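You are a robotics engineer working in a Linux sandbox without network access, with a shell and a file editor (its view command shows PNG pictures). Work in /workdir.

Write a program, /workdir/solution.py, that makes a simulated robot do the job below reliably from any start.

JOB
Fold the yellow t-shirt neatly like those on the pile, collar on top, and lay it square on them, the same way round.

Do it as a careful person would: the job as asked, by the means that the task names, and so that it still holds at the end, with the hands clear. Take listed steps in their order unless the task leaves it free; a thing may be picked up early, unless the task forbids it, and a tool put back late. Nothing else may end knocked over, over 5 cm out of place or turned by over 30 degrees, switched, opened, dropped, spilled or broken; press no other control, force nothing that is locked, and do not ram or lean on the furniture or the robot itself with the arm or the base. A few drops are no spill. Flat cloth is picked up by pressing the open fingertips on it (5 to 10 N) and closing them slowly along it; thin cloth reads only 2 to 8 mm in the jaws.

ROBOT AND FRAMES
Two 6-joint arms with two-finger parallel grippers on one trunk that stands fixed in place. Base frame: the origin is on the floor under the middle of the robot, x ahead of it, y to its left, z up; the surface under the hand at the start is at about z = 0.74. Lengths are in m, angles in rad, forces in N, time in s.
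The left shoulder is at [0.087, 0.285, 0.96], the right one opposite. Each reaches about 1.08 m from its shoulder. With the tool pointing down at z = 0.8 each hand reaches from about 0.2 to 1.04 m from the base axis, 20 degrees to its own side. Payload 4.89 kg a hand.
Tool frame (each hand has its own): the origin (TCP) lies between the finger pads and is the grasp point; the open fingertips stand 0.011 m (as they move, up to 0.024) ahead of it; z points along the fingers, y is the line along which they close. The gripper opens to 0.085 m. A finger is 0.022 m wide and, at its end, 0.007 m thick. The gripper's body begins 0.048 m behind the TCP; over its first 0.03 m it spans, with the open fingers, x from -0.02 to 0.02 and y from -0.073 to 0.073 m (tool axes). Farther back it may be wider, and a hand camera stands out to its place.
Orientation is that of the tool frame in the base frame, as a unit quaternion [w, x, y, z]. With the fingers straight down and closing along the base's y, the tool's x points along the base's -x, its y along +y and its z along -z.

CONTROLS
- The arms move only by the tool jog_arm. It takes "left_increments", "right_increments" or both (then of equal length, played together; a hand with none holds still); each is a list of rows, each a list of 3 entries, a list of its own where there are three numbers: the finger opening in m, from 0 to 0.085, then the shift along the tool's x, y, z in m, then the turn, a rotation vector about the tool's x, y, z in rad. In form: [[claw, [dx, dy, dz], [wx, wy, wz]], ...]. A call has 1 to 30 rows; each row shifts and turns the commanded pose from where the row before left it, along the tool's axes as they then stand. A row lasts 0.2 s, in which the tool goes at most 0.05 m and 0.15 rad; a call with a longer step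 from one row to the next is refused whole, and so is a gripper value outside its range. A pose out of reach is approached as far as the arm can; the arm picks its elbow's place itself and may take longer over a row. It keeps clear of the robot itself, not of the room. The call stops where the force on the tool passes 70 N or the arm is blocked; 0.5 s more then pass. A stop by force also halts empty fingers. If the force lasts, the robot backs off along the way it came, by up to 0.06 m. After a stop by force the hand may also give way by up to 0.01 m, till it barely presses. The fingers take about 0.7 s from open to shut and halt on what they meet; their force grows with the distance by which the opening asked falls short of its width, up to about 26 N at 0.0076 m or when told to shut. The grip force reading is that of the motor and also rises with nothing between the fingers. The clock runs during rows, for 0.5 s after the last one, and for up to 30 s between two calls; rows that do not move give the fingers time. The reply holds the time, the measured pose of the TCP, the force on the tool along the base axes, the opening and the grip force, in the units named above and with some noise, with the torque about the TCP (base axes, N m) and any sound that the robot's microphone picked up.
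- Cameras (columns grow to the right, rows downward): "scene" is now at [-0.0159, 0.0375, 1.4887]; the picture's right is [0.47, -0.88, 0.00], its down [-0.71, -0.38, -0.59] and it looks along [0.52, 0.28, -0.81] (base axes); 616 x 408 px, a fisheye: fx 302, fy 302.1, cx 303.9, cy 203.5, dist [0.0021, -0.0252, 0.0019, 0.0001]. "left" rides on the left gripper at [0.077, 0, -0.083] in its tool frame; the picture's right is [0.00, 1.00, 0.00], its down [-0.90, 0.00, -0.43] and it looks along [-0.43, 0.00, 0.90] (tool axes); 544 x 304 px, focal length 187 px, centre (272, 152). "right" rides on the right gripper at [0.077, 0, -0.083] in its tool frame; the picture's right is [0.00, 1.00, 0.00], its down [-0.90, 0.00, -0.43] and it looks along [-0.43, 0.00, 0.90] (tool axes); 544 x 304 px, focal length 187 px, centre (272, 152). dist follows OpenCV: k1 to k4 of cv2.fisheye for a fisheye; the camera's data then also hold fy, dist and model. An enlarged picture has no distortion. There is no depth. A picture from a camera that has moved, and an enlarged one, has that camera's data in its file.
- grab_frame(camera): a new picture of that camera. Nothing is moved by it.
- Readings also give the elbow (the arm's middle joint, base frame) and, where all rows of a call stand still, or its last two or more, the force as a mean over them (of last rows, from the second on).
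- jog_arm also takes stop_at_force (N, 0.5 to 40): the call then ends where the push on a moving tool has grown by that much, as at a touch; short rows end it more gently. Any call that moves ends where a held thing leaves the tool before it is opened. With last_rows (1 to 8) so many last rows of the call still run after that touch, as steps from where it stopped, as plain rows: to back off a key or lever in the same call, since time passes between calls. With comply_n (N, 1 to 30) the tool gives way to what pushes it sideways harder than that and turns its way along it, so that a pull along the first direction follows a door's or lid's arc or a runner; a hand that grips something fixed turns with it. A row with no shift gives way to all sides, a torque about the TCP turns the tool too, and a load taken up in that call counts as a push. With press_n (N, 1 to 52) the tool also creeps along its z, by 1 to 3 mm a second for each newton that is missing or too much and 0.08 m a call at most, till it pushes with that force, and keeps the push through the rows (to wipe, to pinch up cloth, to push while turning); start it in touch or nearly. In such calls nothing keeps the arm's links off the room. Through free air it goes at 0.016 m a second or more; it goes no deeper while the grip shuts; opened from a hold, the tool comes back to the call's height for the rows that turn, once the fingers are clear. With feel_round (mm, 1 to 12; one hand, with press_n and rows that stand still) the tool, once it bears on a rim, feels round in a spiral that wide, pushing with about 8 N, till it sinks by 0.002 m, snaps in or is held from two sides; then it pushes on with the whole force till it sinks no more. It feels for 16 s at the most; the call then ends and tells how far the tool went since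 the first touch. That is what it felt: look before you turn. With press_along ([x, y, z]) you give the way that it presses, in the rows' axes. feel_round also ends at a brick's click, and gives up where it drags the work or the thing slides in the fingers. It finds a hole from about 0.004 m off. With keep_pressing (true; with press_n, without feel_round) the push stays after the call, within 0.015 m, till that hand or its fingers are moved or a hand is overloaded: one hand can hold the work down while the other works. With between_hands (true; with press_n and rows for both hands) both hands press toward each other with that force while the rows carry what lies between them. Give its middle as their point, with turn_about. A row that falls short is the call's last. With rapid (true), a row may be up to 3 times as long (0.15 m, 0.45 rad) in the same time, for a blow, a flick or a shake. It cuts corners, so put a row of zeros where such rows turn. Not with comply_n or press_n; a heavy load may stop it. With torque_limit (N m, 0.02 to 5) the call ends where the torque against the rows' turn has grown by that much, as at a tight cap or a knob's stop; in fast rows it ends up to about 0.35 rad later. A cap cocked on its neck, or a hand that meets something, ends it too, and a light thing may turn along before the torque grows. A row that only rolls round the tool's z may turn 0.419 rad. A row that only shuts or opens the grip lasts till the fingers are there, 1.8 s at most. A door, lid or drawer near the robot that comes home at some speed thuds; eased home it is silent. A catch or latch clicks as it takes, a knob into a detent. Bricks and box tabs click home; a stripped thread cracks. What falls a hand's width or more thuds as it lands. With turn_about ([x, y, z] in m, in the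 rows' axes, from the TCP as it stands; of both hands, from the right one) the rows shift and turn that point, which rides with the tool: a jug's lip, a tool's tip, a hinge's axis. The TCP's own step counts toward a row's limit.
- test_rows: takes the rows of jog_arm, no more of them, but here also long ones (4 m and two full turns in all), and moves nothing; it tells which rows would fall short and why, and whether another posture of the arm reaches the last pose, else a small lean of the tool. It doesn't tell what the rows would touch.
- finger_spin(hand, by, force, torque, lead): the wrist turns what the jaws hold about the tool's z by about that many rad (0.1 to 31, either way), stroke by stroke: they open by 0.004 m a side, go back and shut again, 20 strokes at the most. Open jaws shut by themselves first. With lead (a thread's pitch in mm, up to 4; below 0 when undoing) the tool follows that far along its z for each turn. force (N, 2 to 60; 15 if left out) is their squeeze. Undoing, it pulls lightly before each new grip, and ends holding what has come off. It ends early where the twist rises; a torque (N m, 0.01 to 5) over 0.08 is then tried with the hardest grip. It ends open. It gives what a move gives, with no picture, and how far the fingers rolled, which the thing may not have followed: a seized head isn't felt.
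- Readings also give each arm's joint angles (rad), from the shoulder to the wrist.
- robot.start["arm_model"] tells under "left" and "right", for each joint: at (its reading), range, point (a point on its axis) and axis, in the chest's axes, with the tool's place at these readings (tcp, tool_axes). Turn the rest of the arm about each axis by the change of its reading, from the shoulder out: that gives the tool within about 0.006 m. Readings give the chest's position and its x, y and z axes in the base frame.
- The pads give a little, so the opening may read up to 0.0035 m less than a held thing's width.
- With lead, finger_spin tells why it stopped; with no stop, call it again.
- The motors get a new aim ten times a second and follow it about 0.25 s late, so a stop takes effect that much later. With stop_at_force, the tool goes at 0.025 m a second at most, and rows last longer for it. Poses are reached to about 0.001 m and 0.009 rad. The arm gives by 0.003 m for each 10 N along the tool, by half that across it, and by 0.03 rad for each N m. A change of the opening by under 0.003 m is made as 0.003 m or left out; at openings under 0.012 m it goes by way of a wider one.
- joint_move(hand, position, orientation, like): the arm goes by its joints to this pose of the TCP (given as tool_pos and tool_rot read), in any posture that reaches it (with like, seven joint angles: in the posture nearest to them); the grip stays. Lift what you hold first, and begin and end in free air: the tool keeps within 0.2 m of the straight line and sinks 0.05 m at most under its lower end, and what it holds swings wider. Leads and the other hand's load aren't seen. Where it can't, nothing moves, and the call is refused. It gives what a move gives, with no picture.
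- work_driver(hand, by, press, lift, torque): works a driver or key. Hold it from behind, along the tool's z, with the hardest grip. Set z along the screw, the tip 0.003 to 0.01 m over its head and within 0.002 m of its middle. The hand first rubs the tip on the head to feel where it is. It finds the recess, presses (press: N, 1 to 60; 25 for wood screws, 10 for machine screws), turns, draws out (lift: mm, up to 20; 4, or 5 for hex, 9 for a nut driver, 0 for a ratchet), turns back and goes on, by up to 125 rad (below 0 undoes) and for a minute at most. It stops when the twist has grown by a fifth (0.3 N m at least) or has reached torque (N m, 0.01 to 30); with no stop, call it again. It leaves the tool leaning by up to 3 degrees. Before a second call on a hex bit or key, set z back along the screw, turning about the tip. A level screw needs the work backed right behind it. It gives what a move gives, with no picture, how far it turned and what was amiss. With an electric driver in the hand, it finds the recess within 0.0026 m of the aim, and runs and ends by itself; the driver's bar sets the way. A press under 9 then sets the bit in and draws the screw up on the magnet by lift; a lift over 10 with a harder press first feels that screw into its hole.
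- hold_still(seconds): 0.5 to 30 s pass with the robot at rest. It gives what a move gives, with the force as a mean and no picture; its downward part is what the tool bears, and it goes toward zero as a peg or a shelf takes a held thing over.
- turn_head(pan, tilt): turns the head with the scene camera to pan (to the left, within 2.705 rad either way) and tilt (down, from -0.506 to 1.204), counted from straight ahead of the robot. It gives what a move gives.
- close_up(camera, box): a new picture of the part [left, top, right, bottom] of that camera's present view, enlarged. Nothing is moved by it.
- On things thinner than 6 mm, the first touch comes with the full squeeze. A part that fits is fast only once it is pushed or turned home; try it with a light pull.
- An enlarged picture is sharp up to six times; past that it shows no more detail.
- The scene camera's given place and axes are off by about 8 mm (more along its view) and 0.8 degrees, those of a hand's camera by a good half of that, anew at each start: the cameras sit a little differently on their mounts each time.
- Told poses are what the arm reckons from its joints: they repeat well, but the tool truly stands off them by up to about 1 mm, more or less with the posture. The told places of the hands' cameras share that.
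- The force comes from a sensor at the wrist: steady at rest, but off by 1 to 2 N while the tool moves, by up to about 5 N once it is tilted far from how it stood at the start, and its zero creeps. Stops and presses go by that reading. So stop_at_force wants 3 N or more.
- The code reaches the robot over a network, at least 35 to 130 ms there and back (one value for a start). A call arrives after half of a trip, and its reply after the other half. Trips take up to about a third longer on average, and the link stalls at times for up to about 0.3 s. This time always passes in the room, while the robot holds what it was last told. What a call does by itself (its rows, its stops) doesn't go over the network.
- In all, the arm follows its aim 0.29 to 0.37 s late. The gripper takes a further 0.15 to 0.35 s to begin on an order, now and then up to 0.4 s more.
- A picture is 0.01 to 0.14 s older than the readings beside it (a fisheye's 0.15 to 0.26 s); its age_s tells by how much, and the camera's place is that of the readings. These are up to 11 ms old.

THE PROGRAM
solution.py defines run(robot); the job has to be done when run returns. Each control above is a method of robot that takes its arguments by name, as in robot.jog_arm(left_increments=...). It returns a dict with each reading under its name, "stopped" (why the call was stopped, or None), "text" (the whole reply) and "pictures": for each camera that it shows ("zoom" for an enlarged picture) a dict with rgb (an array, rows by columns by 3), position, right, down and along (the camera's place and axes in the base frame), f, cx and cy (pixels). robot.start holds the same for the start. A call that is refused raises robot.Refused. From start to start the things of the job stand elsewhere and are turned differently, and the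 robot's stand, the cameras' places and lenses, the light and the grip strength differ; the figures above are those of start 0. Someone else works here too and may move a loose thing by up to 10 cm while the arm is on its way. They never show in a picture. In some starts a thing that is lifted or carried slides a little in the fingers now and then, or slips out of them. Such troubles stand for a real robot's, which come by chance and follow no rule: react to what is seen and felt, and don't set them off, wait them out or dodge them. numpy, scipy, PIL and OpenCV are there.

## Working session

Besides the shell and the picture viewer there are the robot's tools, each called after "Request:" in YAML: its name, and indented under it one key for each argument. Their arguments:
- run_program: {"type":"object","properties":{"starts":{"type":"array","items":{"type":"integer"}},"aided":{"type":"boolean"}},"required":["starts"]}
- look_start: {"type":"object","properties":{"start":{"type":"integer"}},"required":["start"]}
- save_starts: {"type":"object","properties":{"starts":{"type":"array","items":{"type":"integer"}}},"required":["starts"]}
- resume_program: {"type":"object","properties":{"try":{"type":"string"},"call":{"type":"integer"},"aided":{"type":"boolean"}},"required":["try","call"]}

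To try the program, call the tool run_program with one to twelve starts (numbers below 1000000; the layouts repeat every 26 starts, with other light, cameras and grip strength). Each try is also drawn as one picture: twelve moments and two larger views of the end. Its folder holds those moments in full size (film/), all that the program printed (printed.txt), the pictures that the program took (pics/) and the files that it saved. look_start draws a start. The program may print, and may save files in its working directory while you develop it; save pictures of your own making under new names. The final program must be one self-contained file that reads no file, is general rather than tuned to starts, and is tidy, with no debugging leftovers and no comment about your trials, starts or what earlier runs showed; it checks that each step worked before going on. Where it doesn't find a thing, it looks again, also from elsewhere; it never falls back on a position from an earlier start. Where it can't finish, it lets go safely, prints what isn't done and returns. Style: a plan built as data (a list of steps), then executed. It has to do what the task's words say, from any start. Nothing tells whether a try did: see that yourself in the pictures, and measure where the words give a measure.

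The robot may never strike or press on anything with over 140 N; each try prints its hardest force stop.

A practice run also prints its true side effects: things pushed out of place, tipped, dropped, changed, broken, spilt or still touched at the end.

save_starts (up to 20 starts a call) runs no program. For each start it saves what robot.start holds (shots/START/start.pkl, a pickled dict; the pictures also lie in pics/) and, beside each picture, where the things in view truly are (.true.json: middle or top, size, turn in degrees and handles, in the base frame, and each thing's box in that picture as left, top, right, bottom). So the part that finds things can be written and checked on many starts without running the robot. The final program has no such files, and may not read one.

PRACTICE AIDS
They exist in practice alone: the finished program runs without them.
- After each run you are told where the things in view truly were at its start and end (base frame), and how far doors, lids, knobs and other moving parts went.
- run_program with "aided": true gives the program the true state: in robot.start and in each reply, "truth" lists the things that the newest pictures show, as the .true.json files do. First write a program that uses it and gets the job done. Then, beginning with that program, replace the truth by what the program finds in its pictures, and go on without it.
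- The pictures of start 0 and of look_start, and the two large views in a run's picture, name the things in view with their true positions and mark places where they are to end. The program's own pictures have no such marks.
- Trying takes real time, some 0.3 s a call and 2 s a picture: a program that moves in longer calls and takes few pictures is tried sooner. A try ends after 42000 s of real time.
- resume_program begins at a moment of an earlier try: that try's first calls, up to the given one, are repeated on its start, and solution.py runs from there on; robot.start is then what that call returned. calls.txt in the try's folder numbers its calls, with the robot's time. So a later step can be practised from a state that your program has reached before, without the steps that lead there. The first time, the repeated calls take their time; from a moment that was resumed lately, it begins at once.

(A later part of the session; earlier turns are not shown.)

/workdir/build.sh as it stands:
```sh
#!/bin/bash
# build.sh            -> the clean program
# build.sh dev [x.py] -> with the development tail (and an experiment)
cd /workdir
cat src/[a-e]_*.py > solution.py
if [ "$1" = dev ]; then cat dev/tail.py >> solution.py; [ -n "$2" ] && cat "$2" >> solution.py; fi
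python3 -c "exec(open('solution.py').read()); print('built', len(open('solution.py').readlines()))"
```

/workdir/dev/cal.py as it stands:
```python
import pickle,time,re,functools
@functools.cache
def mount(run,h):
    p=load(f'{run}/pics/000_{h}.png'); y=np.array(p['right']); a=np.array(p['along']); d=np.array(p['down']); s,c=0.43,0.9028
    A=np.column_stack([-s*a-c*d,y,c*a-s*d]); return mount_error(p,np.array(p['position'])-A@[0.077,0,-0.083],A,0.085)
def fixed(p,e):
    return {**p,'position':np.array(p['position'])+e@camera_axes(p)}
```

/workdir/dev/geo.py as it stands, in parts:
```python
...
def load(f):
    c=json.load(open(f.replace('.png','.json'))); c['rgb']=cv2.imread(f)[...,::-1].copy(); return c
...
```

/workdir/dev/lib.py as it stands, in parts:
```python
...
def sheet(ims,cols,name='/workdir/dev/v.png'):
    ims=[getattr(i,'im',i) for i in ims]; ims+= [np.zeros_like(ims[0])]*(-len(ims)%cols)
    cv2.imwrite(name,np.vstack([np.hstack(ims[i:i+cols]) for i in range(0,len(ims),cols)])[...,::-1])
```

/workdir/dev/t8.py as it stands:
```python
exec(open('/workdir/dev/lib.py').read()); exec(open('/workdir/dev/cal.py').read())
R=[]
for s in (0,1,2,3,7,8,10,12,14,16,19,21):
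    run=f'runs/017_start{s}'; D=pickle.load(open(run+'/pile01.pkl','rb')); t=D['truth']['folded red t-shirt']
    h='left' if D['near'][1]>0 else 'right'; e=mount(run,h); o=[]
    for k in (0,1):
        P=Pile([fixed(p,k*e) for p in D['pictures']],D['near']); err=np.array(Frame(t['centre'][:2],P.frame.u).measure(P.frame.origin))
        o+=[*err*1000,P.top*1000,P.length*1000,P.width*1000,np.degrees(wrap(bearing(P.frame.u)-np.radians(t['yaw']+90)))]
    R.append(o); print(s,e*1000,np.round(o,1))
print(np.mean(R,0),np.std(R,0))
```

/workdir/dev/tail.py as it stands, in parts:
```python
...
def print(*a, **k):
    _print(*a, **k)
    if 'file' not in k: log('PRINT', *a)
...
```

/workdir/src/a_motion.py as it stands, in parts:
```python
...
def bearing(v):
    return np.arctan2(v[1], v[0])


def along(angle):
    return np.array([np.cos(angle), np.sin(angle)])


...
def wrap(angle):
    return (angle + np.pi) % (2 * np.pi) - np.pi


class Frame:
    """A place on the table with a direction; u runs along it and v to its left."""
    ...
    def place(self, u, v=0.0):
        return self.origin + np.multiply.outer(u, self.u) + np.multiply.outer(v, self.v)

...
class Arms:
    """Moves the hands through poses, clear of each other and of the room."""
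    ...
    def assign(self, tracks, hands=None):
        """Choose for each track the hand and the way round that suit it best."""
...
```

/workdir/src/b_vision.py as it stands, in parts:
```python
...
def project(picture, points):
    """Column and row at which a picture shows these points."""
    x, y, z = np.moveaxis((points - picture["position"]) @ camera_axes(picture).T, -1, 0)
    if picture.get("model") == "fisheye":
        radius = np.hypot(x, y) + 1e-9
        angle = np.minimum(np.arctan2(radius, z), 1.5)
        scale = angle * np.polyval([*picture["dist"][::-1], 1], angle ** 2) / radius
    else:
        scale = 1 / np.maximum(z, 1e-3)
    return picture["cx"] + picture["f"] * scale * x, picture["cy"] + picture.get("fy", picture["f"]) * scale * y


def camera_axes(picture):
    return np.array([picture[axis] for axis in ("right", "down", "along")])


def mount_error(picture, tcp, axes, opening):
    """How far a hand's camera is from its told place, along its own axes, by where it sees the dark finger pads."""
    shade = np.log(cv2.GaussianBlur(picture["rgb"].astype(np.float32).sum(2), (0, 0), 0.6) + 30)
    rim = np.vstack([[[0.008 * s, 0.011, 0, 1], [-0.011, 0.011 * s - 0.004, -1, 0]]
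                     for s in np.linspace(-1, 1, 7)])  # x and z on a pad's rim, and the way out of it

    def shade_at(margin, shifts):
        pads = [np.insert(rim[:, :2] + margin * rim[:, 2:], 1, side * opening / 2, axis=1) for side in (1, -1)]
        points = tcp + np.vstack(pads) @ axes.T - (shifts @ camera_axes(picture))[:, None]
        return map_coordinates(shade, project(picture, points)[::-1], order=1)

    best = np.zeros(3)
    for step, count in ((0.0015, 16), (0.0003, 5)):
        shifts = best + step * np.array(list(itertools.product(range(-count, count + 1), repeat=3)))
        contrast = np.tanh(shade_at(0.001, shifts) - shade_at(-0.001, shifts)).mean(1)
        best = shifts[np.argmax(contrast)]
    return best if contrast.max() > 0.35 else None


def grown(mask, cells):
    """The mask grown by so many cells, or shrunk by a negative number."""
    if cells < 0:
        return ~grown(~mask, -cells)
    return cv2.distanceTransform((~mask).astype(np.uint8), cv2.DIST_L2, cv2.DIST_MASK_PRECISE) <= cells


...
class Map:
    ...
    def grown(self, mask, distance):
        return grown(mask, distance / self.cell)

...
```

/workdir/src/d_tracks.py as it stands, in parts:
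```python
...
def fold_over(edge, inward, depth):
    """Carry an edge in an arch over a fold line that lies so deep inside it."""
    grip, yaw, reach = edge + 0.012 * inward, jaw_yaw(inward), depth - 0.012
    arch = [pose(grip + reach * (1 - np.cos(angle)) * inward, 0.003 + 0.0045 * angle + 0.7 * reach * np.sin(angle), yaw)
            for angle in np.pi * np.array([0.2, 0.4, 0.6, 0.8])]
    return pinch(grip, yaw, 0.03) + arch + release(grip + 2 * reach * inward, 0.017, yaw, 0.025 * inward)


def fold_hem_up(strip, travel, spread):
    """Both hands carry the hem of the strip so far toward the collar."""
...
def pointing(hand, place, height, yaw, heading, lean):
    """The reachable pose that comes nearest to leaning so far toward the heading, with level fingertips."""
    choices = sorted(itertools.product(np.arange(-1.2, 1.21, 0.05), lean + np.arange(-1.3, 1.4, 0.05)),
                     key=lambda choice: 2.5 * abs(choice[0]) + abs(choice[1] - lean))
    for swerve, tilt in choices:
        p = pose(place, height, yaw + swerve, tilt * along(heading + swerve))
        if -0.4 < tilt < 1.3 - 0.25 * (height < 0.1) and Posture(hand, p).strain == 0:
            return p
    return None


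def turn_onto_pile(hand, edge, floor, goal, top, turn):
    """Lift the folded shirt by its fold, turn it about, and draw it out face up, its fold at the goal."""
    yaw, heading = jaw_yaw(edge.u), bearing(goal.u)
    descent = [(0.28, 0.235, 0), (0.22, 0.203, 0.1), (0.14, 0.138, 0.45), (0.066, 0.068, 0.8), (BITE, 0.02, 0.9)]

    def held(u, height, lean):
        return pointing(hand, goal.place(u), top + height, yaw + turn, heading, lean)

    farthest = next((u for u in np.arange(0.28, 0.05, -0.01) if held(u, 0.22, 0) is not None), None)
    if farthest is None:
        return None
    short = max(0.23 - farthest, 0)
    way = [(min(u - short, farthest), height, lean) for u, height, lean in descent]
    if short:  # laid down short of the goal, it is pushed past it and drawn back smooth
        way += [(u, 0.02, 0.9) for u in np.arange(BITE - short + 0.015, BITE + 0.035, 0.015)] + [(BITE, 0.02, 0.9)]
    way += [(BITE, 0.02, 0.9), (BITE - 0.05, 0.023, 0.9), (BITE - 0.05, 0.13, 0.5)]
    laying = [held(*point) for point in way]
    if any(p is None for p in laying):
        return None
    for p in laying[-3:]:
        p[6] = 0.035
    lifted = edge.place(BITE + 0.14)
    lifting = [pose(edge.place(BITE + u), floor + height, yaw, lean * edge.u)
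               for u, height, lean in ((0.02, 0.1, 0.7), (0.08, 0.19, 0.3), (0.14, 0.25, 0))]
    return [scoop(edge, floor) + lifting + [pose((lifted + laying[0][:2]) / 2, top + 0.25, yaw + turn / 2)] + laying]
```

Request:
run_program:
  starts: [4,5,6,9,11,13,15,17,18,20,22,23]
  aided: true

```text
start 4: the program ran to its end; ended at 11 s after 10 calls; force stops 0; side effects: none; picture: runs/018_start4/film.png
truly, at the start (base frame, m): yellow t-shirt middle [0.588, -0.145, 0.774], its own corners (two of the hem, then the upper outer ends) [[0.564, -0.172, 0.741], [0.579, -0.115, 0.741], [0.566, -0.047, 0.741], [0.627, -0.199, 0.741]], the middle of its top edge [0.592, -0.114, 0.803], 17% lying open
truly, at the end (base frame, m): yellow t-shirt middle [0.588, -0.145, 0.774], its own corners (two of the hem, then the upper outer ends) [[0.564, -0.172, 0.741], [0.579, -0.115, 0.741], [0.566, -0.047, 0.741], [0.627, -0.199, 0.741]], the middle of its top edge [0.592, -0.114, 0.803], 17% lying open; folded red t-shirt middle [0.495, -0.764, 0.771], turned -89.0 degrees; folded teal t-shirt middle [0.505, -0.76, 0.75], turned -91.0 degrees
Done: the folded shirt lies on the pile.

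start 5: the program ran to its end; ended at 10 s after 10 calls; force stops 0; side effects: none; picture: runs/018_start5/film.png
truly, at the start (base frame, m): yellow t-shirt middle [0.656, -0.02, 0.774], its own corners (two of the hem, then the upper outer ends) [[0.635, -0.051, 0.741], [0.642, 0.008, 0.741], [0.62, 0.073, 0.741], [0.702, -0.069, 0.741]], the middle of its top edge [0.655, 0.01, 0.803], 18% lying open
truly, at the end (base frame, m): yellow t-shirt middle [0.656, -0.02, 0.774], its own corners (two of the hem, then the upper outer ends) [[0.635, -0.051, 0.741], [0.642, 0.008, 0.741], [0.62, 0.073, 0.741], [0.702, -0.069, 0.741]], the middle of its top edge [0.655, 0.01, 0.803], 18% lying open; folded red t-shirt middle [0.595, -0.714, 0.771], turned -89.0 degrees; folded teal t-shirt middle [0.605, -0.71, 0.75], turned -91.0 degrees
Done: the folded shirt lies on the pile.

start 6: the program ran to its end; ended at 10 s after 10 calls; force stops 0; side effects: none; picture: runs/018_start6/film.png
truly, at the start (base frame, m): yellow t-shirt middle [0.563, 0.04, 0.774], its own corners (two of the hem, then the upper outer ends) [[0.545, 0.008, 0.741], [0.547, 0.067, 0.741], [0.52, 0.13, 0.741], [0.613, -0.005, 0.741]], the middle of its top edge [0.561, 0.071, 0.803], 17% lying open
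truly, at the end (base frame, m): yellow t-shirt middle [0.563, 0.04, 0.774], its own corners (two of the hem, then the upper outer ends) [[0.545, 0.008, 0.741], [0.547, 0.067, 0.741], [0.52, 0.13, 0.741], [0.613, -0.005, 0.741]], the middle of its top edge [0.561, 0.071, 0.803], 17% lying open; folded red t-shirt middle [0.495, -0.665, 0.771], turned -89.0 degrees; folded teal t-shirt middle [0.505, -0.661, 0.75], turned -91.0 degrees
Done: the folded shirt lies on the pile.

start 9: the program ran to its end; ended at 10 s after 10 calls; force stops 0; side effects: none; picture: runs/018_start9/film.png
truly, at the start (base frame, m): yellow t-shirt middle [0.705, -0.012, 0.774], its own corners (two of the hem, then the upper outer ends) [[0.697, -0.048, 0.741], [0.681, 0.01, 0.741], [0.637, 0.062, 0.741], [0.765, -0.04, 0.741]], the middle of its top edge [0.693, 0.017, 0.803], 17% lying open
truly, at the end (base frame, m): yellow t-shirt middle [0.705, -0.012, 0.774], its own corners (two of the hem, then the upper outer ends) [[0.697, -0.048, 0.741], [0.681, 0.01, 0.741], [0.637, 0.062, 0.741], [0.765, -0.04, 0.741]], the middle of its top edge [0.693, 0.017, 0.803], 17% lying open; folded red t-shirt middle [0.645, -0.715, 0.771], turned -89.0 degrees; folded teal t-shirt middle [0.655, -0.711, 0.75], turned -91.0 degrees
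Done: the folded shirt lies on the pile.

start 11: the program ran to its end; ended at 10 s after 10 calls; force stops 0; side effects: none; picture: runs/018_start11/film.png
truly, at the start (base frame, m): yellow t-shirt middle [0.544, -0.05, 0.774], its own corners (two of the hem, then the upper outer ends) [[0.517, -0.075, 0.741], [0.537, -0.019, 0.741], [0.531, 0.05, 0.741], [0.578, -0.107, 0.741]], the middle of its top edge [0.551, -0.019, 0.803], 17% lying open
truly, at the end (base frame, m): yellow t-shirt middle [0.544, -0.05, 0.774], its own corners (two of the hem, then the upper outer ends) [[0.517, -0.075, 0.741], [0.537, -0.019, 0.741], [0.531, 0.05, 0.741], [0.578, -0.107, 0.741]], the middle of its top edge [0.551, -0.019, 0.803], 17% lying open; folded red t-shirt middle [0.495, -0.765, 0.771], turned -89.0 degrees; folded teal t-shirt middle [0.505, -0.761, 0.75], turned -91.0 degrees
Done: the folded shirt lies on the pile.

start 13: the program ran to its end; ended at 10 s after 10 calls; force stops 0; side effects: none; picture: runs/018_start13/film.png
truly, at the start (base frame, m): yellow t-shirt middle [0.505, 0.079, 0.774], its own corners (two of the hem, then the upper outer ends) [[0.496, 0.043, 0.741], [0.483, 0.101, 0.741], [0.441, 0.155, 0.741], [0.565, 0.048, 0.741]], the middle of its top edge [0.495, 0.108, 0.803], 18% lying open
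truly, at the end (base frame, m): yellow t-shirt middle [0.505, 0.079, 0.774], its own corners (two of the hem, then the upper outer ends) [[0.496, 0.043, 0.741], [0.483, 0.101, 0.741], [0.441, 0.155, 0.741], [0.565, 0.048, 0.741]], the middle of its top edge [0.495, 0.108, 0.803], 18% lying open; folded red t-shirt middle [0.445, -0.615, 0.771], turned -89.0 degrees; folded teal t-shirt middle [0.455, -0.611, 0.75], turned -91.0 degrees
Done: the folded shirt lies on the pile.

start 15: the program ran to its end; ended at 10 s after 10 calls; force stops 0; side effects: none; picture: runs/018_start15/film.png
truly, at the start (base frame, m): yellow t-shirt middle [0.46, 0.12, 0.774], its own corners (two of the hem, then the upper outer ends) [[0.451, 0.084, 0.741], [0.438, 0.142, 0.741], [0.396, 0.197, 0.741], [0.52, 0.089, 0.741]], the middle of its top edge [0.45, 0.149, 0.803], 17% lying open
truly, at the end (base frame, m): yellow t-shirt middle [0.46, 0.12, 0.774], its own corners (two of the hem, then the upper outer ends) [[0.451, 0.084, 0.741], [0.438, 0.142, 0.741], [0.396, 0.197, 0.741], [0.52, 0.089, 0.741]], the middle of its top edge [0.45, 0.149, 0.803], 17% lying open; folded red t-shirt middle [0.445, -0.565, 0.771], turned -89.0 degrees; folded teal t-shirt middle [0.455, -0.561, 0.75], turned -91.0 degrees
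Done: the folded shirt lies on the pile.

start 17: the program ran to its end; ended at 10 s after 10 calls; force stops 0; side effects: none; picture: runs/018_start17/film.png
truly, at the start (base frame, m): yellow t-shirt middle [0.591, 0.097, 0.774], its own corners (two of the hem, then the upper outer ends) [[0.574, 0.065, 0.741], [0.575, 0.124, 0.741], [0.547, 0.187, 0.741], [0.641, 0.053, 0.741]], the middle of its top edge [0.588, 0.128, 0.803], 18% lying open
truly, at the end (base frame, m): yellow t-shirt middle [0.591, 0.097, 0.774], its own corners (two of the hem, then the upper outer ends) [[0.574, 0.065, 0.741], [0.575, 0.124, 0.741], [0.547, 0.187, 0.741], [0.641, 0.053, 0.741]], the middle of its top edge [0.588, 0.128, 0.803], 18% lying open; folded red t-shirt middle [0.495, -0.614, 0.771], turned -89.0 degrees; folded teal t-shirt middle [0.505, -0.61, 0.75], turned -91.0 degrees
Done: the folded shirt lies on the pile.

start 18: the program ran to its end; ended at 10 s after 10 calls; force stops 0; side effects: none; picture: runs/018_start18/film.png
truly, at the start (base frame, m): yellow t-shirt middle [0.575, 0.029, 0.774], its own corners (two of the hem, then the upper outer ends) [[0.567, -0.006, 0.741], [0.552, 0.051, 0.741], [0.507, 0.103, 0.741], [0.635, 0.001, 0.741]], the middle of its top edge [0.563, 0.058, 0.803], 17% lying open
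truly, at the end (base frame, m): yellow t-shirt middle [0.575, 0.029, 0.774], its own corners (two of the hem, then the upper outer ends) [[0.567, -0.006, 0.741], [0.552, 0.051, 0.741], [0.507, 0.103, 0.741], [0.635, 0.001, 0.741]], the middle of its top edge [0.563, 0.058, 0.803], 17% lying open; folded red t-shirt middle [0.495, -0.664, 0.771], turned -89.0 degrees; folded teal t-shirt middle [0.505, -0.66, 0.75], turned -91.0 degrees
Done: the folded shirt lies on the pile.

start 20: the program ran to its end; ended at 10 s after 10 calls; force stops 0; side effects: none; picture: runs/018_start20/film.png
truly, at the start (base frame, m): yellow t-shirt middle [0.739, -0.084, 0.774], its own corners (two of the hem, then the upper outer ends) [[0.72, -0.116, 0.741], [0.724, -0.057, 0.741], [0.698, 0.007, 0.741], [0.788, -0.13, 0.741]], the middle of its top edge [0.737, -0.054, 0.803], 17% lying open
truly, at the end (base frame, m): yellow t-shirt middle [0.739, -0.084, 0.774], its own corners (two of the hem, then the upper outer ends) [[0.72, -0.116, 0.741], [0.724, -0.057, 0.741], [0.698, 0.007, 0.741], [0.788, -0.13, 0.741]], the middle of its top edge [0.737, -0.054, 0.803], 17% lying open; folded red t-shirt middle [0.645, -0.715, 0.771], turned -89.0 degrees; folded teal t-shirt middle [0.655, -0.711, 0.75], turned -91.0 degrees
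Done: the folded shirt lies on the pile.

start 22: the program ran to its end; ended at 9 s after 10 calls; force stops 0; side effects: none; picture: runs/018_start22/film.png
truly, at the start (base frame, m): yellow t-shirt middle [0.615, 0.039, 0.774], its own corners (two of the hem, then the upper outer ends) [[0.6, 0.005, 0.741], [0.597, 0.065, 0.741], [0.565, 0.125, 0.741], [0.668, -0.002, 0.741]], the middle of its top edge [0.61, 0.069, 0.803], 17% lying open
truly, at the end (base frame, m): yellow t-shirt middle [0.615, 0.039, 0.774], its own corners (two of the hem, then the upper outer ends) [[0.6, 0.005, 0.741], [0.597, 0.065, 0.741], [0.565, 0.125, 0.741], [0.668, -0.002, 0.741]], the middle of its top edge [0.61, 0.069, 0.803], 17% lying open; folded red t-shirt middle [0.545, -0.664, 0.771], turned -89.0 degrees; folded teal t-shirt middle [0.555, -0.66, 0.75], turned -91.0 degrees
Done: the folded shirt lies on the pile.

start 23: the program ran to its end; ended at 14 s after 14 calls; force stops 0; side effects: none; picture: runs/018_start23/film.png
truly, at the start (base frame, m): yellow t-shirt middle [0.481, 0.026, 0.774], its own corners (two of the hem, then the upper outer ends) [[0.452, 0.004, 0.741], [0.478, 0.058, 0.741], [0.478, 0.126, 0.741], [0.509, -0.035, 0.741]], the middle of its top edge [0.491, 0.055, 0.803], 17% lying open
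truly, at the end (base frame, m): yellow t-shirt middle [0.481, 0.026, 0.774], its own corners (two of the hem, then the upper outer ends) [[0.452, 0.004, 0.741], [0.478, 0.058, 0.741], [0.478, 0.126, 0.741], [0.509, -0.035, 0.741]], the middle of its top edge [0.491, 0.055, 0.803], 17% lying open; folded red t-shirt middle [0.445, -0.665, 0.771], turned -89.0 degrees; folded teal t-shirt middle [0.455, -0.661, 0.75], turned -91.0 degrees
Done: the folded shirt lies on the pile.
```

Request:
run_program:
  starts: [24,25]
  aided: true

```text
start 24: the program ran to its end; ended at 9 s after 10 calls; force stops 0; side effects: none; picture: runs/019_start24/film.png
truly, at the start (base frame, m): yellow t-shirt middle [0.463, -0.004, 0.774], its own corners (two of the hem, then the upper outer ends) [[0.44, -0.033, 0.741], [0.452, 0.026, 0.741], [0.435, 0.092, 0.741], [0.504, -0.056, 0.741]], the middle of its top edge [0.465, 0.027, 0.803], 17% lying open
truly, at the end (base frame, m): yellow t-shirt middle [0.463, -0.004, 0.774], its own corners (two of the hem, then the upper outer ends) [[0.44, -0.033, 0.741], [0.452, 0.026, 0.741], [0.435, 0.092, 0.741], [0.504, -0.056, 0.741]], the middle of its top edge [0.465, 0.027, 0.803], 17% lying open; folded red t-shirt middle [0.395, -0.615, 0.771], turned -89.0 degrees; folded teal t-shirt middle [0.405, -0.611, 0.75], turned -91.0 degrees
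Done: the folded shirt lies on the pile.

start 25: the program ran to its end; ended at 10 s after 10 calls; force stops 0; side effects: none; picture: runs/019_start25/film.png
truly, at the start (base frame, m): yellow t-shirt middle [0.722, 0.043, 0.774], its own corners (two of the hem, then the upper outer ends) [[0.75, 0.067, 0.741], [0.728, 0.011, 0.741], [0.733, -0.057, 0.741], [0.69, 0.101, 0.741]], the middle of its top edge [0.714, 0.013, 0.803], 17% lying open
truly, at the end (base frame, m): yellow t-shirt middle [0.722, 0.043, 0.774], its own corners (two of the hem, then the upper outer ends) [[0.75, 0.067, 0.741], [0.728, 0.011, 0.741], [0.733, -0.057, 0.741], [0.69, 0.101, 0.741]], the middle of its top edge [0.714, 0.013, 0.803], 17% lying open; folded red t-shirt middle [0.755, 0.665, 0.771], turned 91.0 degrees; folded teal t-shirt middle [0.745, 0.66, 0.75], turned 89.0 degrees
Done: the folded shirt lies on the pile.
```

```bash
cd /workdir && cat > dev/t9.py <<'EOF'
exec(open('/workdir/dev/lib.py').read())
import pickle,time
L={}
for f in glob.glob('runs/01[789]_start*/pile01.pkl'):
    s=int(f.split('start')[1].split('/')[0]); D=pickle.load(open(f,'rb')); t=D['truth']['folded red t-shirt']
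    L[s]=(np.array(t['centre'][:2]),along(np.radians(t['yaw']+90)),D['work'])
pickle.dump(L,open('dev/layouts.pkl','wb'))
class R: start=pickle.load(open('shots/3/start.pkl','rb'))
for s in sorted(L):
    c,u,work=L[s]; arms=Arms(R); pf=Frame(c,u)
    away=pf.v*np.sign(pf.v@(c-work)); arms.wall=c+0.22*away,away
    o=f'{s:2} pile {c} work {work} '
    fr=Frame(work,[1,0]); t=time.time()
    for side in(1,-1):
        tr=[fold_over(fr.place(uu,side*e),-side*fr.v,e-0.09) for uu,e in((0.03,0.157),(0.335,0.24))]
        op,f=arms.assign(tr); o+=f' side{side} {list(op)[0][0]} {f:.3f} lean {max(np.linalg.norm(p[:,4:6],axis=1).max() for p in op.values()):.2f}'
    o+=' hem '+' '.join(f'{arms.assign(fold_hem_up(fr,0.374,sp))[1]:.3f}' for sp in(0.15,0.25,0.35))
    edge=Frame(fr.place(0.213),fr.u); goal=Frame(pf.place(-0.11),u); turn=wrap(bearing(u)-np.pi); hand='left' if c[1]>0 else 'right'
    for way in(turn,turn-2*np.pi*np.sign(turn)):
        tr=turn_onto_pile(hand,edge,0,goal,0.042,way)
        o+=' pile '+(f'{arms.assign(tr,[hand])[1]:.3f} n{len(tr[0])}' if tr else 'none')
    print(o,round(time.time()-t,1))
EOF
python3 dev/t9.py; for d in runs/01[89]_start*; do echo -n "$d "; grep PILE $d/log.txt | cut -c1-80; done; cat runs/018_start23/log.txt | cut -c1-200
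```

```text
 0 pile [ 0.695 -0.515] work [0.53 0.  ]  side1 r 0.000 lean 0.20 side-1 l 0.000 lean 0.20 hem 0.000 0.000 0.000 pile 0.000 n17 pile 0.000 n17 0.4
 1 pile [ 0.445 -0.665] work [0.36 0.  ]  side1 l 0.000 lean 0.08 side-1 r 0.000 lean 0.08 hem 0.000 0.000 0.000 pile 0.000 n17 pile 0.091 n17 0.4
 2 pile [ 1.138 -0.65 ] work [ 0.49 -0.05]  side1 r 0.000 lean 0.16 side-1 l 0.000 lean 0.00 hem 0.000 0.000 0.000 pile 0.000 n29 pile 0.000 n29 5.8
 3 pile [ 0.545 -0.665] work [0.38 0.  ]  side1 l 0.000 lean 0.12 side-1 r 0.000 lean 0.12 hem 0.000 0.000 0.000 pile 0.000 n17 pile 0.003 n17 0.4
 4 pile [ 0.495 -0.764] work [ 0.36 -0.01]  side1 l 0.000 lean 0.04 side-1 r 0.000 lean 0.08 hem 0.000 0.000 0.000 pile 0.000 n17 pile 0.041 n17 0.4
 5 pile [ 0.595 -0.714] work [0.44 0.  ]  side1 r 0.000 lean 0.00 side-1 l 0.000 lean 0.00 hem 0.000 0.000 0.000 pile 0.000 n17 pile 0.000 n17 0.4
 6 pile [ 0.495 -0.665] work [0.36 0.  ]  side1 l 0.000 lean 0.08 side-1 r 0.000 lean 0.08 hem 0.000 0.000 0.000 pile 0.000 n17 pile 0.013 n17 0.4
 7 pile [ 0.695 -0.315] work [0.53 0.09]  side1 r 0.000 lean 0.04 side-1 l 0.000 lean 0.40 hem 0.000 0.000 0.000 pile 0.000 n17 pile 0.000 n17 0.4
 8 pile [ 1.138 -0.509] work [0.49 0.06]  side1 r 0.000 lean 0.00 side-1 l 0.000 lean 0.20 hem 0.000 0.000 0.000 pile 0.000 n27 pile 0.000 n27 4.2
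 9 pile [ 0.645 -0.715] work [0.48 0.  ]  side1 r 0.000 lean 0.04 side-1 l 0.000 lean 0.04 hem 0.000 0.000 0.000 pile 0.000 n17 pile 0.000 n17 0.4
10 pile [ 1.138 -0.58 ] work [0.47 0.  ]  side1 r 0.000 lean 0.00 side-1 l 0.000 lean 0.00 hem 0.000 0.000 0.000 pile 0.000 n27 pile 0.002 n27 4.6
11 pile [ 0.495 -0.765] work [0.36 0.  ]  side1 l 0.000 lean 0.08 side-1 r 0.000 lean 0.08 hem 0.000 0.000 0.000 pile 0.000 n17 pile 0.041 n17 0.4
12 pile [ 0.695 -0.914] work [ 0.53 -0.14]  side1 l 0.000 lean 0.24 side-1 l 0.000 lean 0.00 hem 0.000 0.000 0.000 pile 0.000 n17 pile 0.000 n17 0.4
13 pile [ 0.445 -0.615] work [0.36 0.  ]  side1 l 0.000 lean 0.08 side-1 r 0.000 lean 0.08 hem 0.000 0.000 0.000 pile 0.000 n17 pile 0.027 n17 0.4
14 pile [0.805 0.715] work [0.36 0.  ]  side1 l 0.000 lean 0.08 side-1 r 0.000 lean 0.08 hem 0.000 0.000 0.000 pile 0.000 n17 pile 0.226 n17 0.5
15 pile [ 0.445 -0.565] work [0.36 0.  ]  side1 l 0.000 lean 0.08 side-1 r 0.000 lean 0.08 hem 0.000 0.000 0.000 pile 0.000 n17 pile 0.029 n17 0.4
16 pile [0.805 0.615] work [0.36 0.  ]  side1 l 0.000 lean 0.08 side-1 r 0.000 lean 0.08 hem 0.000 0.000 0.000 pile 0.000 n17 pile 0.226 n17 0.5
17 pile [ 0.495 -0.614] work [0.36 0.  ]  side1 l 0.000 lean 0.08 side-1 r 0.000 lean 0.08 hem 0.000 0.000 0.000 pile 0.000 n17 pile 0.000 n17 0.4
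18 pile [ 0.495 -0.664] work [0.36 0.  ]  side1 l 0.000 lean 0.08 side-1 r 0.000 lean 0.08 hem 0.000 0.000 0.000 pile 0.000 n17 pile 0.008 n17 0.4
19 pile [ 1.138 -0.438] work [0.49 0.15]  side1 r 0.000 lean 0.00 side-1 r 0.000 lean 0.08 hem 0.000 0.000 0.000 pile none pile none 4.0
20 pile [ 0.645 -0.715] work [0.48 0.  ]  side1 r 0.000 lean 0.04 side-1 l 0.000 lean 0.04 hem 0.000 0.000 0.000 pile 0.000 n17 pile 0.000 n17 0.4
21 pile [0.705 0.715] work [0.36 0.  ]  side1 l 0.000 lean 0.08 side-1 r 0.000 lean 0.08 hem 0.000 0.000 0.000 pile 0.000 n17 pile 0.226 n17 0.4
22 pile [ 0.545 -0.664] work [0.38 0.  ]  side1 l 0.000 lean 0.12 side-1 r 0.000 lean 0.12 hem 0.000 0.000 0.000 pile 0.000 n17 pile 0.003 n17 0.4
23 pile [ 0.445 -0.665] work [0.36 0.  ]  side1 l 0.000 lean 0.08 side-1 r 0.000 lean 0.08 hem 0.000 0.000 0.000 pile 0.000 n17 pile 0.091 n17 0.4
24 pile [ 0.395 -0.615] work [0.36 0.  ]  side1 l 0.000 lean 0.08 side-1 r 0.000 lean 0.08 hem 0.000 0.000 0.000 pile 0.000 n17 pile 0.126 n17 0.4
25 pile [0.755 0.665] work [0.36 0.  ]  side1 l 0.000 lean 0.08 side-1 r 0.000 lean 0.08 hem 0.000 0.000 0.000 pile 0.000 n17 pile 0.226 n17 0.4
runs/018_start11 [   49] PILE [ 0.49  -0.766] [1.    0.031] 0.216 0.179 0.042 [0.738 0.096] {'fol
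runs/018_start13 [   36] PILE [ 0.442 -0.612] [1.    0.028] 0.216 0.178 0.042 [0.783 0.128] {'fol
runs/018_start15 [   47] PILE [ 0.438 -0.565] [0.999 0.033] 0.215 0.178 0.042 [0.73  0.095] {'fol
runs/018_start17 [   43] PILE [ 0.495 -0.613] [1.    0.016] 0.215 0.178 0.042 [0.792 0.113] {'fol
runs/018_start18 [   37] PILE [ 0.491 -0.663] [1.    0.024] 0.214 0.178 0.042 [0.65 0.06] {'folde
runs/018_start20 [   38] PILE [ 0.642 -0.715] [1.    0.016] 0.216 0.179 0.042 [0.722 0.087] {'fol
runs/018_start22 [   38] PILE [ 0.545 -0.667] [0.999 0.038] 0.216 0.178 0.042 [0.841 0.101] {'fol
runs/018_start23 [   53] PILE [ 0.44  -0.666] [0.999 0.032] 0.215 0.176 0.042 [0.731 0.08 ] {'fol
runs/018_start4 [   55] PILE [ 0.491 -0.767] [0.999 0.034] 0.215 0.178 0.042 [0.682 0.137] {'fol
runs/018_start5 [   40] PILE [ 0.591 -0.712] [1.    0.011] 0.215 0.177 0.042 [0.847 0.09 ] {'fol
runs/018_start6 [   37] PILE [ 0.491 -0.667] [0.999 0.032] 0.215 0.179 0.042 [0.854 0.078] {'fol
runs/018_start9 [   41] PILE [ 0.644 -0.714] [0.999 0.034] 0.216 0.178 0.042 [0.653 0.101] {'fol
runs/019_start24 [   49] PILE [ 0.393 -0.611] [1.    0.017] 0.215 0.178 0.042 [0.725 0.104] {'fol
runs/019_start25 [   49] PILE [0.755 0.663] [-1.    -0.032] 0.216 0.178 0.042 [0.094 0.814] {'fol
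[    0] STEP sight the hands' cameras call 0
[    8]   #3 t=2.1 l:[0.36  0.31  1.024] F[-0.3, -0.6, -0.2] w0.0852 r:[ 0.5   -0.2    1.113] F[0.2, -0.7, -0.2] w0.0852 
[   15]   #5 t=3.9 l:[0.36  0.31  1.024] F[-0.1, -0.6, -0.1] w0.0852 r:[ 0.7   -0.099  1.115] F[0.3, -0.4, -0.3] w0.0852 
[   17] STEP find the table, the shirt and the pile call 6
[   28]   #7 t=7.1 l:[0.601 0.3   1.313] F[-4.6, -3.4, -2.8] w0.0852 r:[ 0.599 -0.301  1.312] F[1.2, 0.2, -0.5] w0.0852 
[   37]   #9 t=9.7 l:[0.6   0.3   1.312] F[-4.6, -2.9, -2.5] w0.0852 r:[ 0.599 -0.301  1.312] F[1.2, 0.0, -0.7] w0.0852 
[   39] STEP measure the pile call 10
[   47]   #11 t=12.6 l:[0.362 0.31  1.022] F[-0.4, -0.1, -0.3] w0.0852 r:[ 0.417 -0.481  1.154] F[-0.3, -0.3, 0.2] w0.0852 
[   52]   #13 t=14.1 l:[0.362 0.31  1.022] F[-0.7, -0.3, -0.1] w0.0852 r:[ 0.417 -0.642  1.155] F[0.7, 0.0, 0.0] w0.0852 
[   53] PILE [ 0.44  -0.666] [0.999 0.032] 0.215 0.176 0.042 [0.731 0.08 ] {'folded red t-shirt': {'name': 'folded red t-shirt', 'centre': [0.445, -0.665, 0.771], 'size': [0.189, 0.229, 0.021], 'yaw':
[   53] PRINT Done: the folded shirt lies on the pile.
```

```bash
cd /workdir && cat > dev/t10.py <<'EOF'
exec(open('/workdir/dev/lib.py').read())
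import pickle
L=pickle.load(open('dev/layouts.pkl','rb'))
for s in (2,8,19):
    c,u,work=L[s]; goal=Frame(c-0.11*u,u); print(s)
    for uu in np.arange(-0.1,0.2,0.02):
        o=f'{uu:.2f}'
        for h,l in((0.22,0),(0.12,0.5),(0.02,0.9)):
            p=pointing('right',goal.place(uu),0.042+h,0,bearing(u),l)
            o+='   none     ' if p is None else f'  sw {p[3]:.2f} t {np.linalg.norm(p[4:6]):.2f}'
        print(o)
import cv2
ims=[cv2.imread(f) for f in sorted(glob.glob('runs/018_start23/pics/*right.png'))]; cv2.imwrite('dev/v.png',np.vstack([np.hstack(ims[:2]),np.hstack(ims[2:4])]))
EOF
python3 dev/t10.py
```

```text
2
-0.10  sw -0.25 t 1.00  sw -0.20 t 0.95  sw -0.20 t 0.90
-0.08  sw -0.25 t 1.10  sw -0.25 t 0.90  sw -0.25 t 0.90
-0.06  sw -0.30 t 1.05  sw -0.25 t 1.00  sw -0.25 t 1.00
-0.04  sw -0.35 t 1.00  sw -0.30 t 0.95  sw -0.30 t 0.95
-0.02  sw -0.35 t 1.10  sw -0.35 t 0.95  sw -0.35 t 0.95
0.00  sw -0.45 t 1.00  sw -0.40 t 0.95  sw -0.45 t 0.90
0.02  sw -0.50 t 1.05  sw -0.45 t 1.00  sw -0.50 t 0.95
0.04  sw -0.55 t 1.10  sw -0.50 t 1.05  sw -0.60 t 0.95
0.06  sw -0.65 t 1.10  sw -0.60 t 1.05  sw -0.70 t 1.00
0.08  sw -0.75 t 1.10  sw -0.70 t 1.10  sw -0.90 t 1.00
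0.10  sw -0.90 t 1.20  sw -0.90 t 1.10   none     
0.12   none        none        none     
0.14   none        none        none     
0.16   none        none        none     
0.18   none        none        none     
0.20   none        none        none     
8
-0.10  sw 0.00 t 0.80  sw 0.00 t 0.60  sw 0.00 t 0.90
-0.08  sw 0.00 t 0.85  sw 0.00 t 0.65  sw 0.00 t 0.90
-0.06  sw 0.00 t 0.95  sw 0.00 t 0.75  sw 0.00 t 0.90
-0.04  sw 0.00 t 1.00  sw 0.00 t 0.80  sw 0.00 t 0.90
-0.02  sw 0.00 t 1.10  sw 0.00 t 0.90  sw 0.00 t 0.90
0.00  sw -0.05 t 1.10  sw -0.05 t 0.90  sw -0.05 t 0.90
0.02  sw -0.10 t 1.10  sw -0.10 t 0.95  sw -0.10 t 0.90
0.04  sw -0.20 t 1.05  sw -0.15 t 1.00  sw -0.20 t 0.90
0.06  sw -0.25 t 1.10  sw -0.25 t 0.95  sw -0.25 t 1.00
0.08  sw -0.35 t 1.10  sw -0.30 t 1.05  sw -0.40 t 0.90
0.10  sw -0.45 t 1.10  sw -0.45 t 1.00  sw -0.55 t 0.95
0.12  sw -0.60 t 1.15  sw -0.60 t 1.05   none     
0.14   none        none        none     
0.16   none        none        none     
0.18   none        none        none     
0.20   none        none        none     
19
-0.10  sw 0.00 t 0.60  sw 0.00 t 0.50  sw 0.00 t 0.90
-0.08  sw 0.00 t 0.65  sw 0.00 t 0.50  sw 0.00 t 0.90
-0.06  sw 0.00 t 0.70  sw 0.00 t 0.55  sw 0.00 t 0.90
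-0.04  sw 0.00 t 0.80  sw 0.00 t 0.65  sw 0.00 t 0.90
-0.02  sw 0.00 t 0.85  sw 0.00 t 0.70  sw 0.00 t 0.90
0.00  sw 0.00 t 0.95  sw 0.00 t 0.80  sw 0.00 t 0.90
0.02  sw 0.00 t 1.05  sw 0.00 t 0.90  sw 0.00 t 0.90
0.04  sw -0.05 t 1.10  sw 0.00 t 1.05  sw -0.05 t 0.90
0.06  sw -0.15 t 1.05  sw -0.10 t 1.00  sw -0.15 t 0.90
0.08  sw -0.25 t 1.05  sw -0.20 t 1.00  sw -0.25 t 0.95
0.10  sw -0.35 t 1.10  sw -0.30 t 1.10  sw -0.40 t 0.95
0.12  sw -0.50 t 1.10  sw -0.45 t 1.10  sw -0.65 t 1.00
0.14  sw -0.75 t 1.20   none        none     
0.16   none        none        none     
0.18   none        none        none     
0.20   none        none        none     
```

View /workdir/dev/v.png

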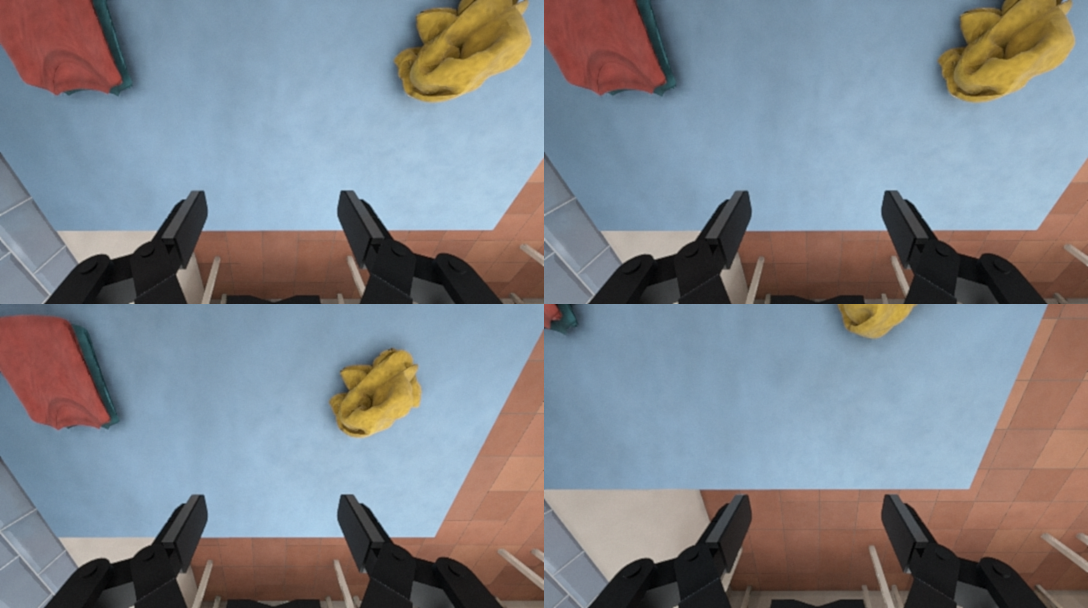

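```bash
cd /workdir && cat > dev/t11.py <<'EOF'
exec(open('/workdir/dev/lib.py').read())
src=open('src/b_vision.py').read(); src=src[src.index('def mount_error'):src.index('def grown(mask')]
exec(src.replace("return best if contrast.max() > 0.35 else None","return best,contrast.max(),np.tanh(shade_at(0.003, best[None]) - shade_at(-0.003, best[None])).mean()"))
for f in sorted(glob.glob('runs/018_start23/pics/*right.png'))+sorted(glob.glob('runs/018*/pics/000_[lr]*.png')):
    p=load(f); y=np.array(p['right']); a=np.array(p['along']); d=np.array(p['down']); s,c=0.43,0.9028
    A=np.column_stack([-s*a-c*d,y,c*a-s*d]); r=mount_error(p,np.array(p['position'])-A@[0.077,0,-0.083],A,0.085); print(f,r[0]*1000,np.array(r[1:]))
EOF
python3 dev/t11.py
```

```text
runs/018_start23/pics/000_right.png [ 0.  -2.1 -0.9] [0.502 0.747]
runs/018_start23/pics/002_right.png [ 0.  -1.8 -0.9] [0.5   0.751]
runs/018_start23/pics/004_right.png [ 0.  -1.8 -0.9] [0.495 0.753]
runs/018_start23/pics/006_right.png [ 0.  -1.8 -1.5] [0.42  0.662]
runs/018_start11/pics/000_left.png [ 1.8  0.6 -6.6] [0.572 0.716]
runs/018_start11/pics/000_right.png [-1.2 -2.1  1.8] [0.662 0.751]
runs/018_start13/pics/000_left.png [ 1.2 -1.5 -3.3] [0.49  0.746]
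runs/018_start13/pics/000_right.png [-4.2 -2.1 -1.8] [0.637 0.772]
runs/018_start15/pics/000_left.png [-7.8  9.  19.2] [0.399 0.486]
runs/018_start15/pics/000_right.png [-2.4  4.5  3. ] [0.546 0.79 ]
runs/018_start17/pics/000_left.png [-10.5   4.5  24.6] [0.369 0.451]
runs/018_start17/pics/000_right.png [ 3.   2.4 -9.9] [0.583 0.785]
runs/018_start18/pics/000_left.png [-1.5  0.  -1.2] [0.567 0.681]
runs/018_start18/pics/000_right.png [ 4.5  0.3 -2.1] [0.483 0.719]
runs/018_start20/pics/000_left.png [-0.9  2.1 -4.5] [0.509 0.711]
runs/018_start20/pics/000_right.png [-2.7  4.8  3. ] [0.616 0.802]
runs/018_start22/pics/000_left.png [-0.9  3.6  2.4] [0.507 0.697]
runs/018_start22/pics/000_right.png [ 1.5 -1.5  0.6] [0.66  0.773]
runs/018_start23/pics/000_left.png [-1.8 -2.7 -2.1] [0.518 0.761]
runs/018_start23/pics/000_right.png [ 0.  -2.1 -0.9] [0.502 0.747]
runs/018_start4/pics/000_left.png [5.1 1.2 8.4] [0.529 0.789]
runs/018_start4/pics/000_right.png [0. 3. 0.] [0.68  0.836]
runs/018_start5/pics/000_left.png [-5.4  0.9  4.5] [0.409 0.651]
runs/018_start5/pics/000_right.png [-2.4  0.   1.5] [0.599 0.808]
runs/018_start6/pics/000_left.png [ 2.1 -5.4  3.6] [0.55  0.758]
runs/018_start6/pics/000_right.png [-0.3  5.4 -9.3] [0.55  0.779]
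runs/018_start9/pics/000_left.png [-2.1 -0.3  3.3] [0.595 0.794]
runs/018_start9/pics/000_right.png [-1.2  3.6  9. ] [0.693 0.818]
```

```bash
cd /workdir && python3 - <<'EOF'
p='/workdir/src/b_vision.py'; s=open(p).read()
a=s.index('    best = np.zeros(3)\n    for step, count'); b=s.index('def grown(mask')
s=s[:a]+'''    best = np.zeros(3)
    for step, count, margin, least in ((0.002, 12, 0.003, 0.55), (0.0004, 10, 0.001, 0.3)):
        shifts = best + step * np.array(list(itertools.product(range(-count, count + 1), repeat=3)))
        contrast = np.tanh(shade_at(margin, shifts) - shade_at(-margin, shifts)).mean(1)
        if contrast.max() < least:
            return None
        best = shifts[np.argmax(contrast)]
    return best


'''+s[b:]
open(p,'w').write(s)
EOF
cat > dev/t11.py <<'EOF'
exec(open('/workdir/dev/lib.py').read())
src=open('src/b_vision.py').read(); src=src[src.index('def mount_error'):src.index('def grown(mask')]
exec(src.replace("return best\n","return best,contrast.max(),np.tanh(shade_at(0.003, best[None]) - shade_at(-0.003, best[None])).mean()\n"))
R=[];ims=[]
fs=sorted(glob.glob('runs/018_start23/pics/*right.png'))+sorted(glob.glob('runs/01[789]*/pics/00[012]_[lr]*.png'))
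for f in fs:
    p=load(f); y=np.array(p['right']); a=np.array(p['along']); d=np.array(p['down']); s,c=0.43,0.9028
    A=np.column_stack([-s*a-c*d,y,c*a-s*d]); tcp=np.array(p['position'])-A@[0.077,0,-0.083]; r=mount_error(p,tcp,A,0.085)
    if r is None: print(f,None); e=np.zeros(3)
    else: R.append([*r[0]*1000,*r[1:]]); e=r[0]
    if r is None or r[2]<0.68 or abs(e).max()>0.013:
        print(f,r)
        im=cv2.resize(p['rgb'][165:255,170:374],None,fx=2,fy=2,interpolation=cv2.INTER_CUBIC).copy()
        for s in(1,-1):
            P=np.array([[0.011,s*.0425,-0.02],[0.011,s*.0425,0.011],[-0.011,s*.0425,0.011],[-0.011,s*.0425,-0.02]])
            u=np.stack(project(p,tcp+P@A.T-e@camera_axes(p)),-1); cv2.polylines(im,[((u-[170,165]+0.25)*2*8).astype(np.int32)],False,(0,255,0),1,shift=3)
        ims.append(im)
print(len(R),np.mean(R,0),np.std(R,0),np.min(R,0)); sheet(ims[:24],4)
EOF
python3 dev/t11.py; python3 dev/t8.py | tail -1
```

```text
runs/018_start23/pics/006_right.png (array([ 0.   , -0.002, -0.002]), np.float32(0.4187223), np.float32(0.66180617))
runs/017_start0/pics/000_right.png (array([ 0.002, -0.003,  0.016]), np.float32(0.67698365), np.float32(0.8437373))
runs/017_start1/pics/000_right.png (array([-0.002,  0.004,  0.006]), np.float32(0.61521083), np.float32(0.6737713))
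runs/017_start12/pics/000_left.png (array([-0.003, -0.004,  0.   ]), np.float32(0.47685143), np.float32(0.6765904))
runs/017_start16/pics/000_left.png (array([-0.002, -0.002,  0.014]), np.float32(0.6638059), np.float32(0.7533411))
runs/017_start19/pics/000_right.png (array([ 0.003,  0.006, -0.008]), np.float32(0.40249443), np.float32(0.6768128))
runs/017_start2/pics/000_right.png (array([-0.004, -0.   ,  0.009]), np.float32(0.5676802), np.float32(0.63454723))
runs/017_start7/pics/000_left.png (array([-0.002,  0.006, -0.004]), np.float32(0.5226474), np.float32(0.6703046))
runs/017_start8/pics/000_right.png (array([0.004, 0.   , 0.006]), np.float32(0.5134303), np.float32(0.6794041))
runs/018_start5/pics/000_left.png (array([-0.006,  0.001,  0.004]), np.float32(0.41039476), np.float32(0.65287626))
runs/018_start5/pics/001_left.png (array([-0.006,  0.001,  0.004]), np.float32(0.40998432), np.float32(0.6527341))
runs/019_start24/pics/000_left.png (array([ 0.007, -0.001,  0.003]), np.float32(0.48756084), np.float32(0.671825))
runs/019_start24/pics/000_right.png (array([-0.003, -0.002,  0.   ]), np.float32(0.48792076), np.float32(0.6530372))
runs/019_start24/pics/001_left.png (array([ 0.007, -0.001,  0.003]), np.float32(0.49433953), np.float32(0.67317706))
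runs/019_start24/pics/002_right.png (array([-0.003, -0.002,  0.   ]), np.float32(0.4724979), np.float32(0.6397916))
84 [0.033 0.462 0.405 0.56  0.75 ] [2.758 2.778 5.121 0.075 0.052] [ -5.6    -5.6   -10.      0.402   0.635]
[ -2.687  -1.464  44.667 216.393 178.172   1.459  -1.256  -1.463  42.    216.121 177.834   1.383] [4.886 3.969 8.055 1.439 1.124 0.835 2.248 2.984 3.266 1.826 1.353 0.723]
```

View /workdir/dev/v.png

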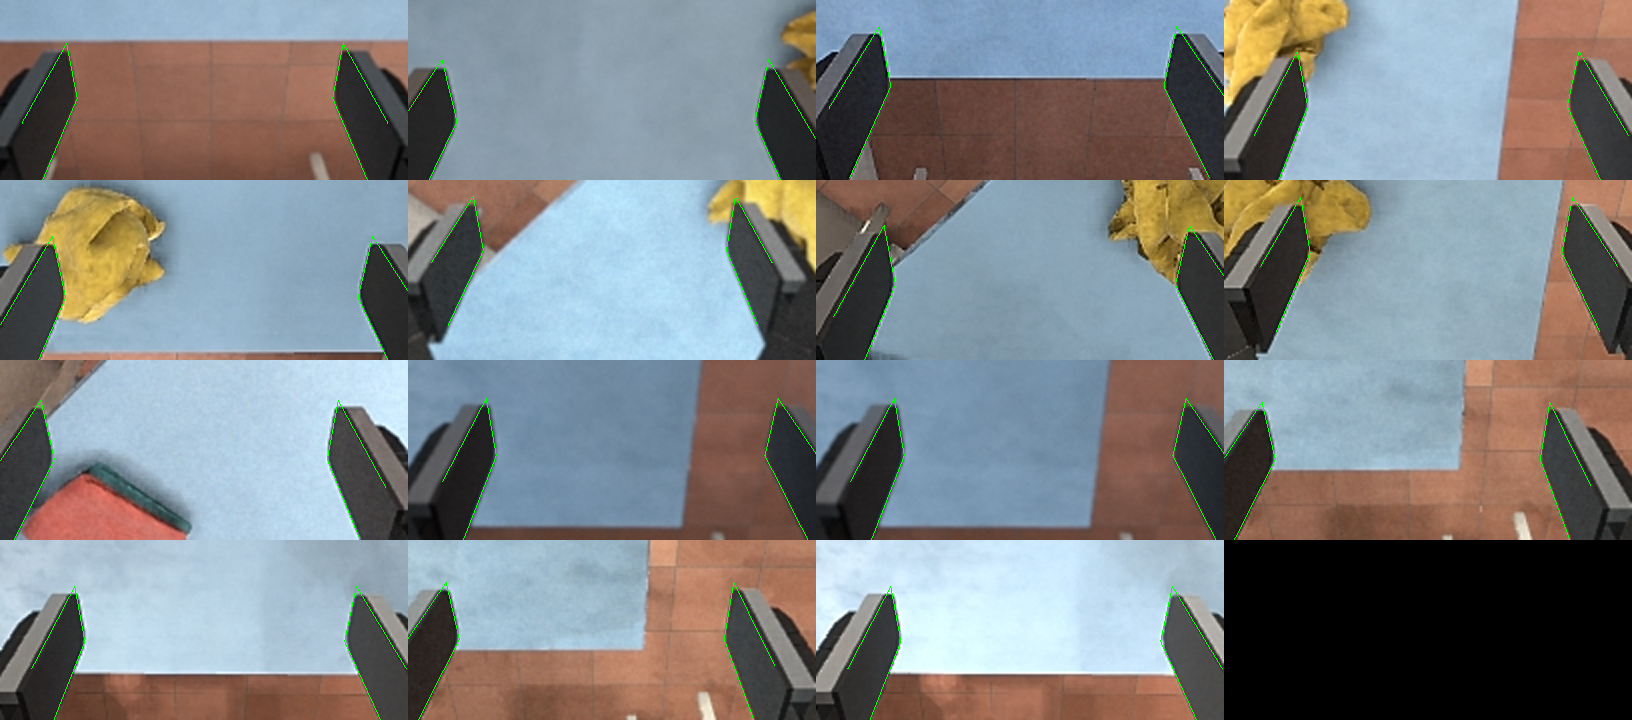

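```bash
cd /workdir && python3 - <<'EOF'
p='/workdir/src/d_tracks.py'; s=open(p).read()
s=s.replace("np.arange(-1.2, 1.21, 0.05), lean","np.arange(-0.75, 0.76, 0.05), lean")
s=s.replace("farthest = next((u for u in np.arange(0.28, 0.05, -0.01) if held(u, 0.22, 0) is not None), None)",
"farthest = next((u for u in np.arange(0.28, 0.03, -0.01) if held(u + 0.01, 0.235, 0) is not None), None)")
open(p,'w').write(s)
EOF
python3 dev/t9.py | grep -E '^( 2| 8|10|19)'; ./build.sh dev
```

```text
 2 pile [ 1.138 -0.65 ] work [ 0.49 -0.05]  side1 r 0.000 lean 0.16 side-1 l 0.000 lean 0.00 hem 0.000 0.000 0.000 pile 0.000 n31 pile 0.000 n31 4.4
 8 pile [ 1.138 -0.509] work [0.49 0.06]  side1 r 0.000 lean 0.00 side-1 l 0.000 lean 0.20 hem 0.000 0.000 0.000 pile 0.000 n27 pile 0.000 n27 3.0
10 pile [ 1.138 -0.58 ] work [0.47 0.  ]  side1 r 0.000 lean 0.00 side-1 l 0.000 lean 0.00 hem 0.000 0.000 0.000 pile 0.000 n29 pile 0.005 n29 3.5
19 pile [ 1.138 -0.438] work [0.49 0.15]  side1 r 0.000 lean 0.00 side-1 r 0.000 lean 0.08 hem 0.000 0.000 0.000 pile 0.000 n27 pile 0.000 n27 3.1
built 1197
```

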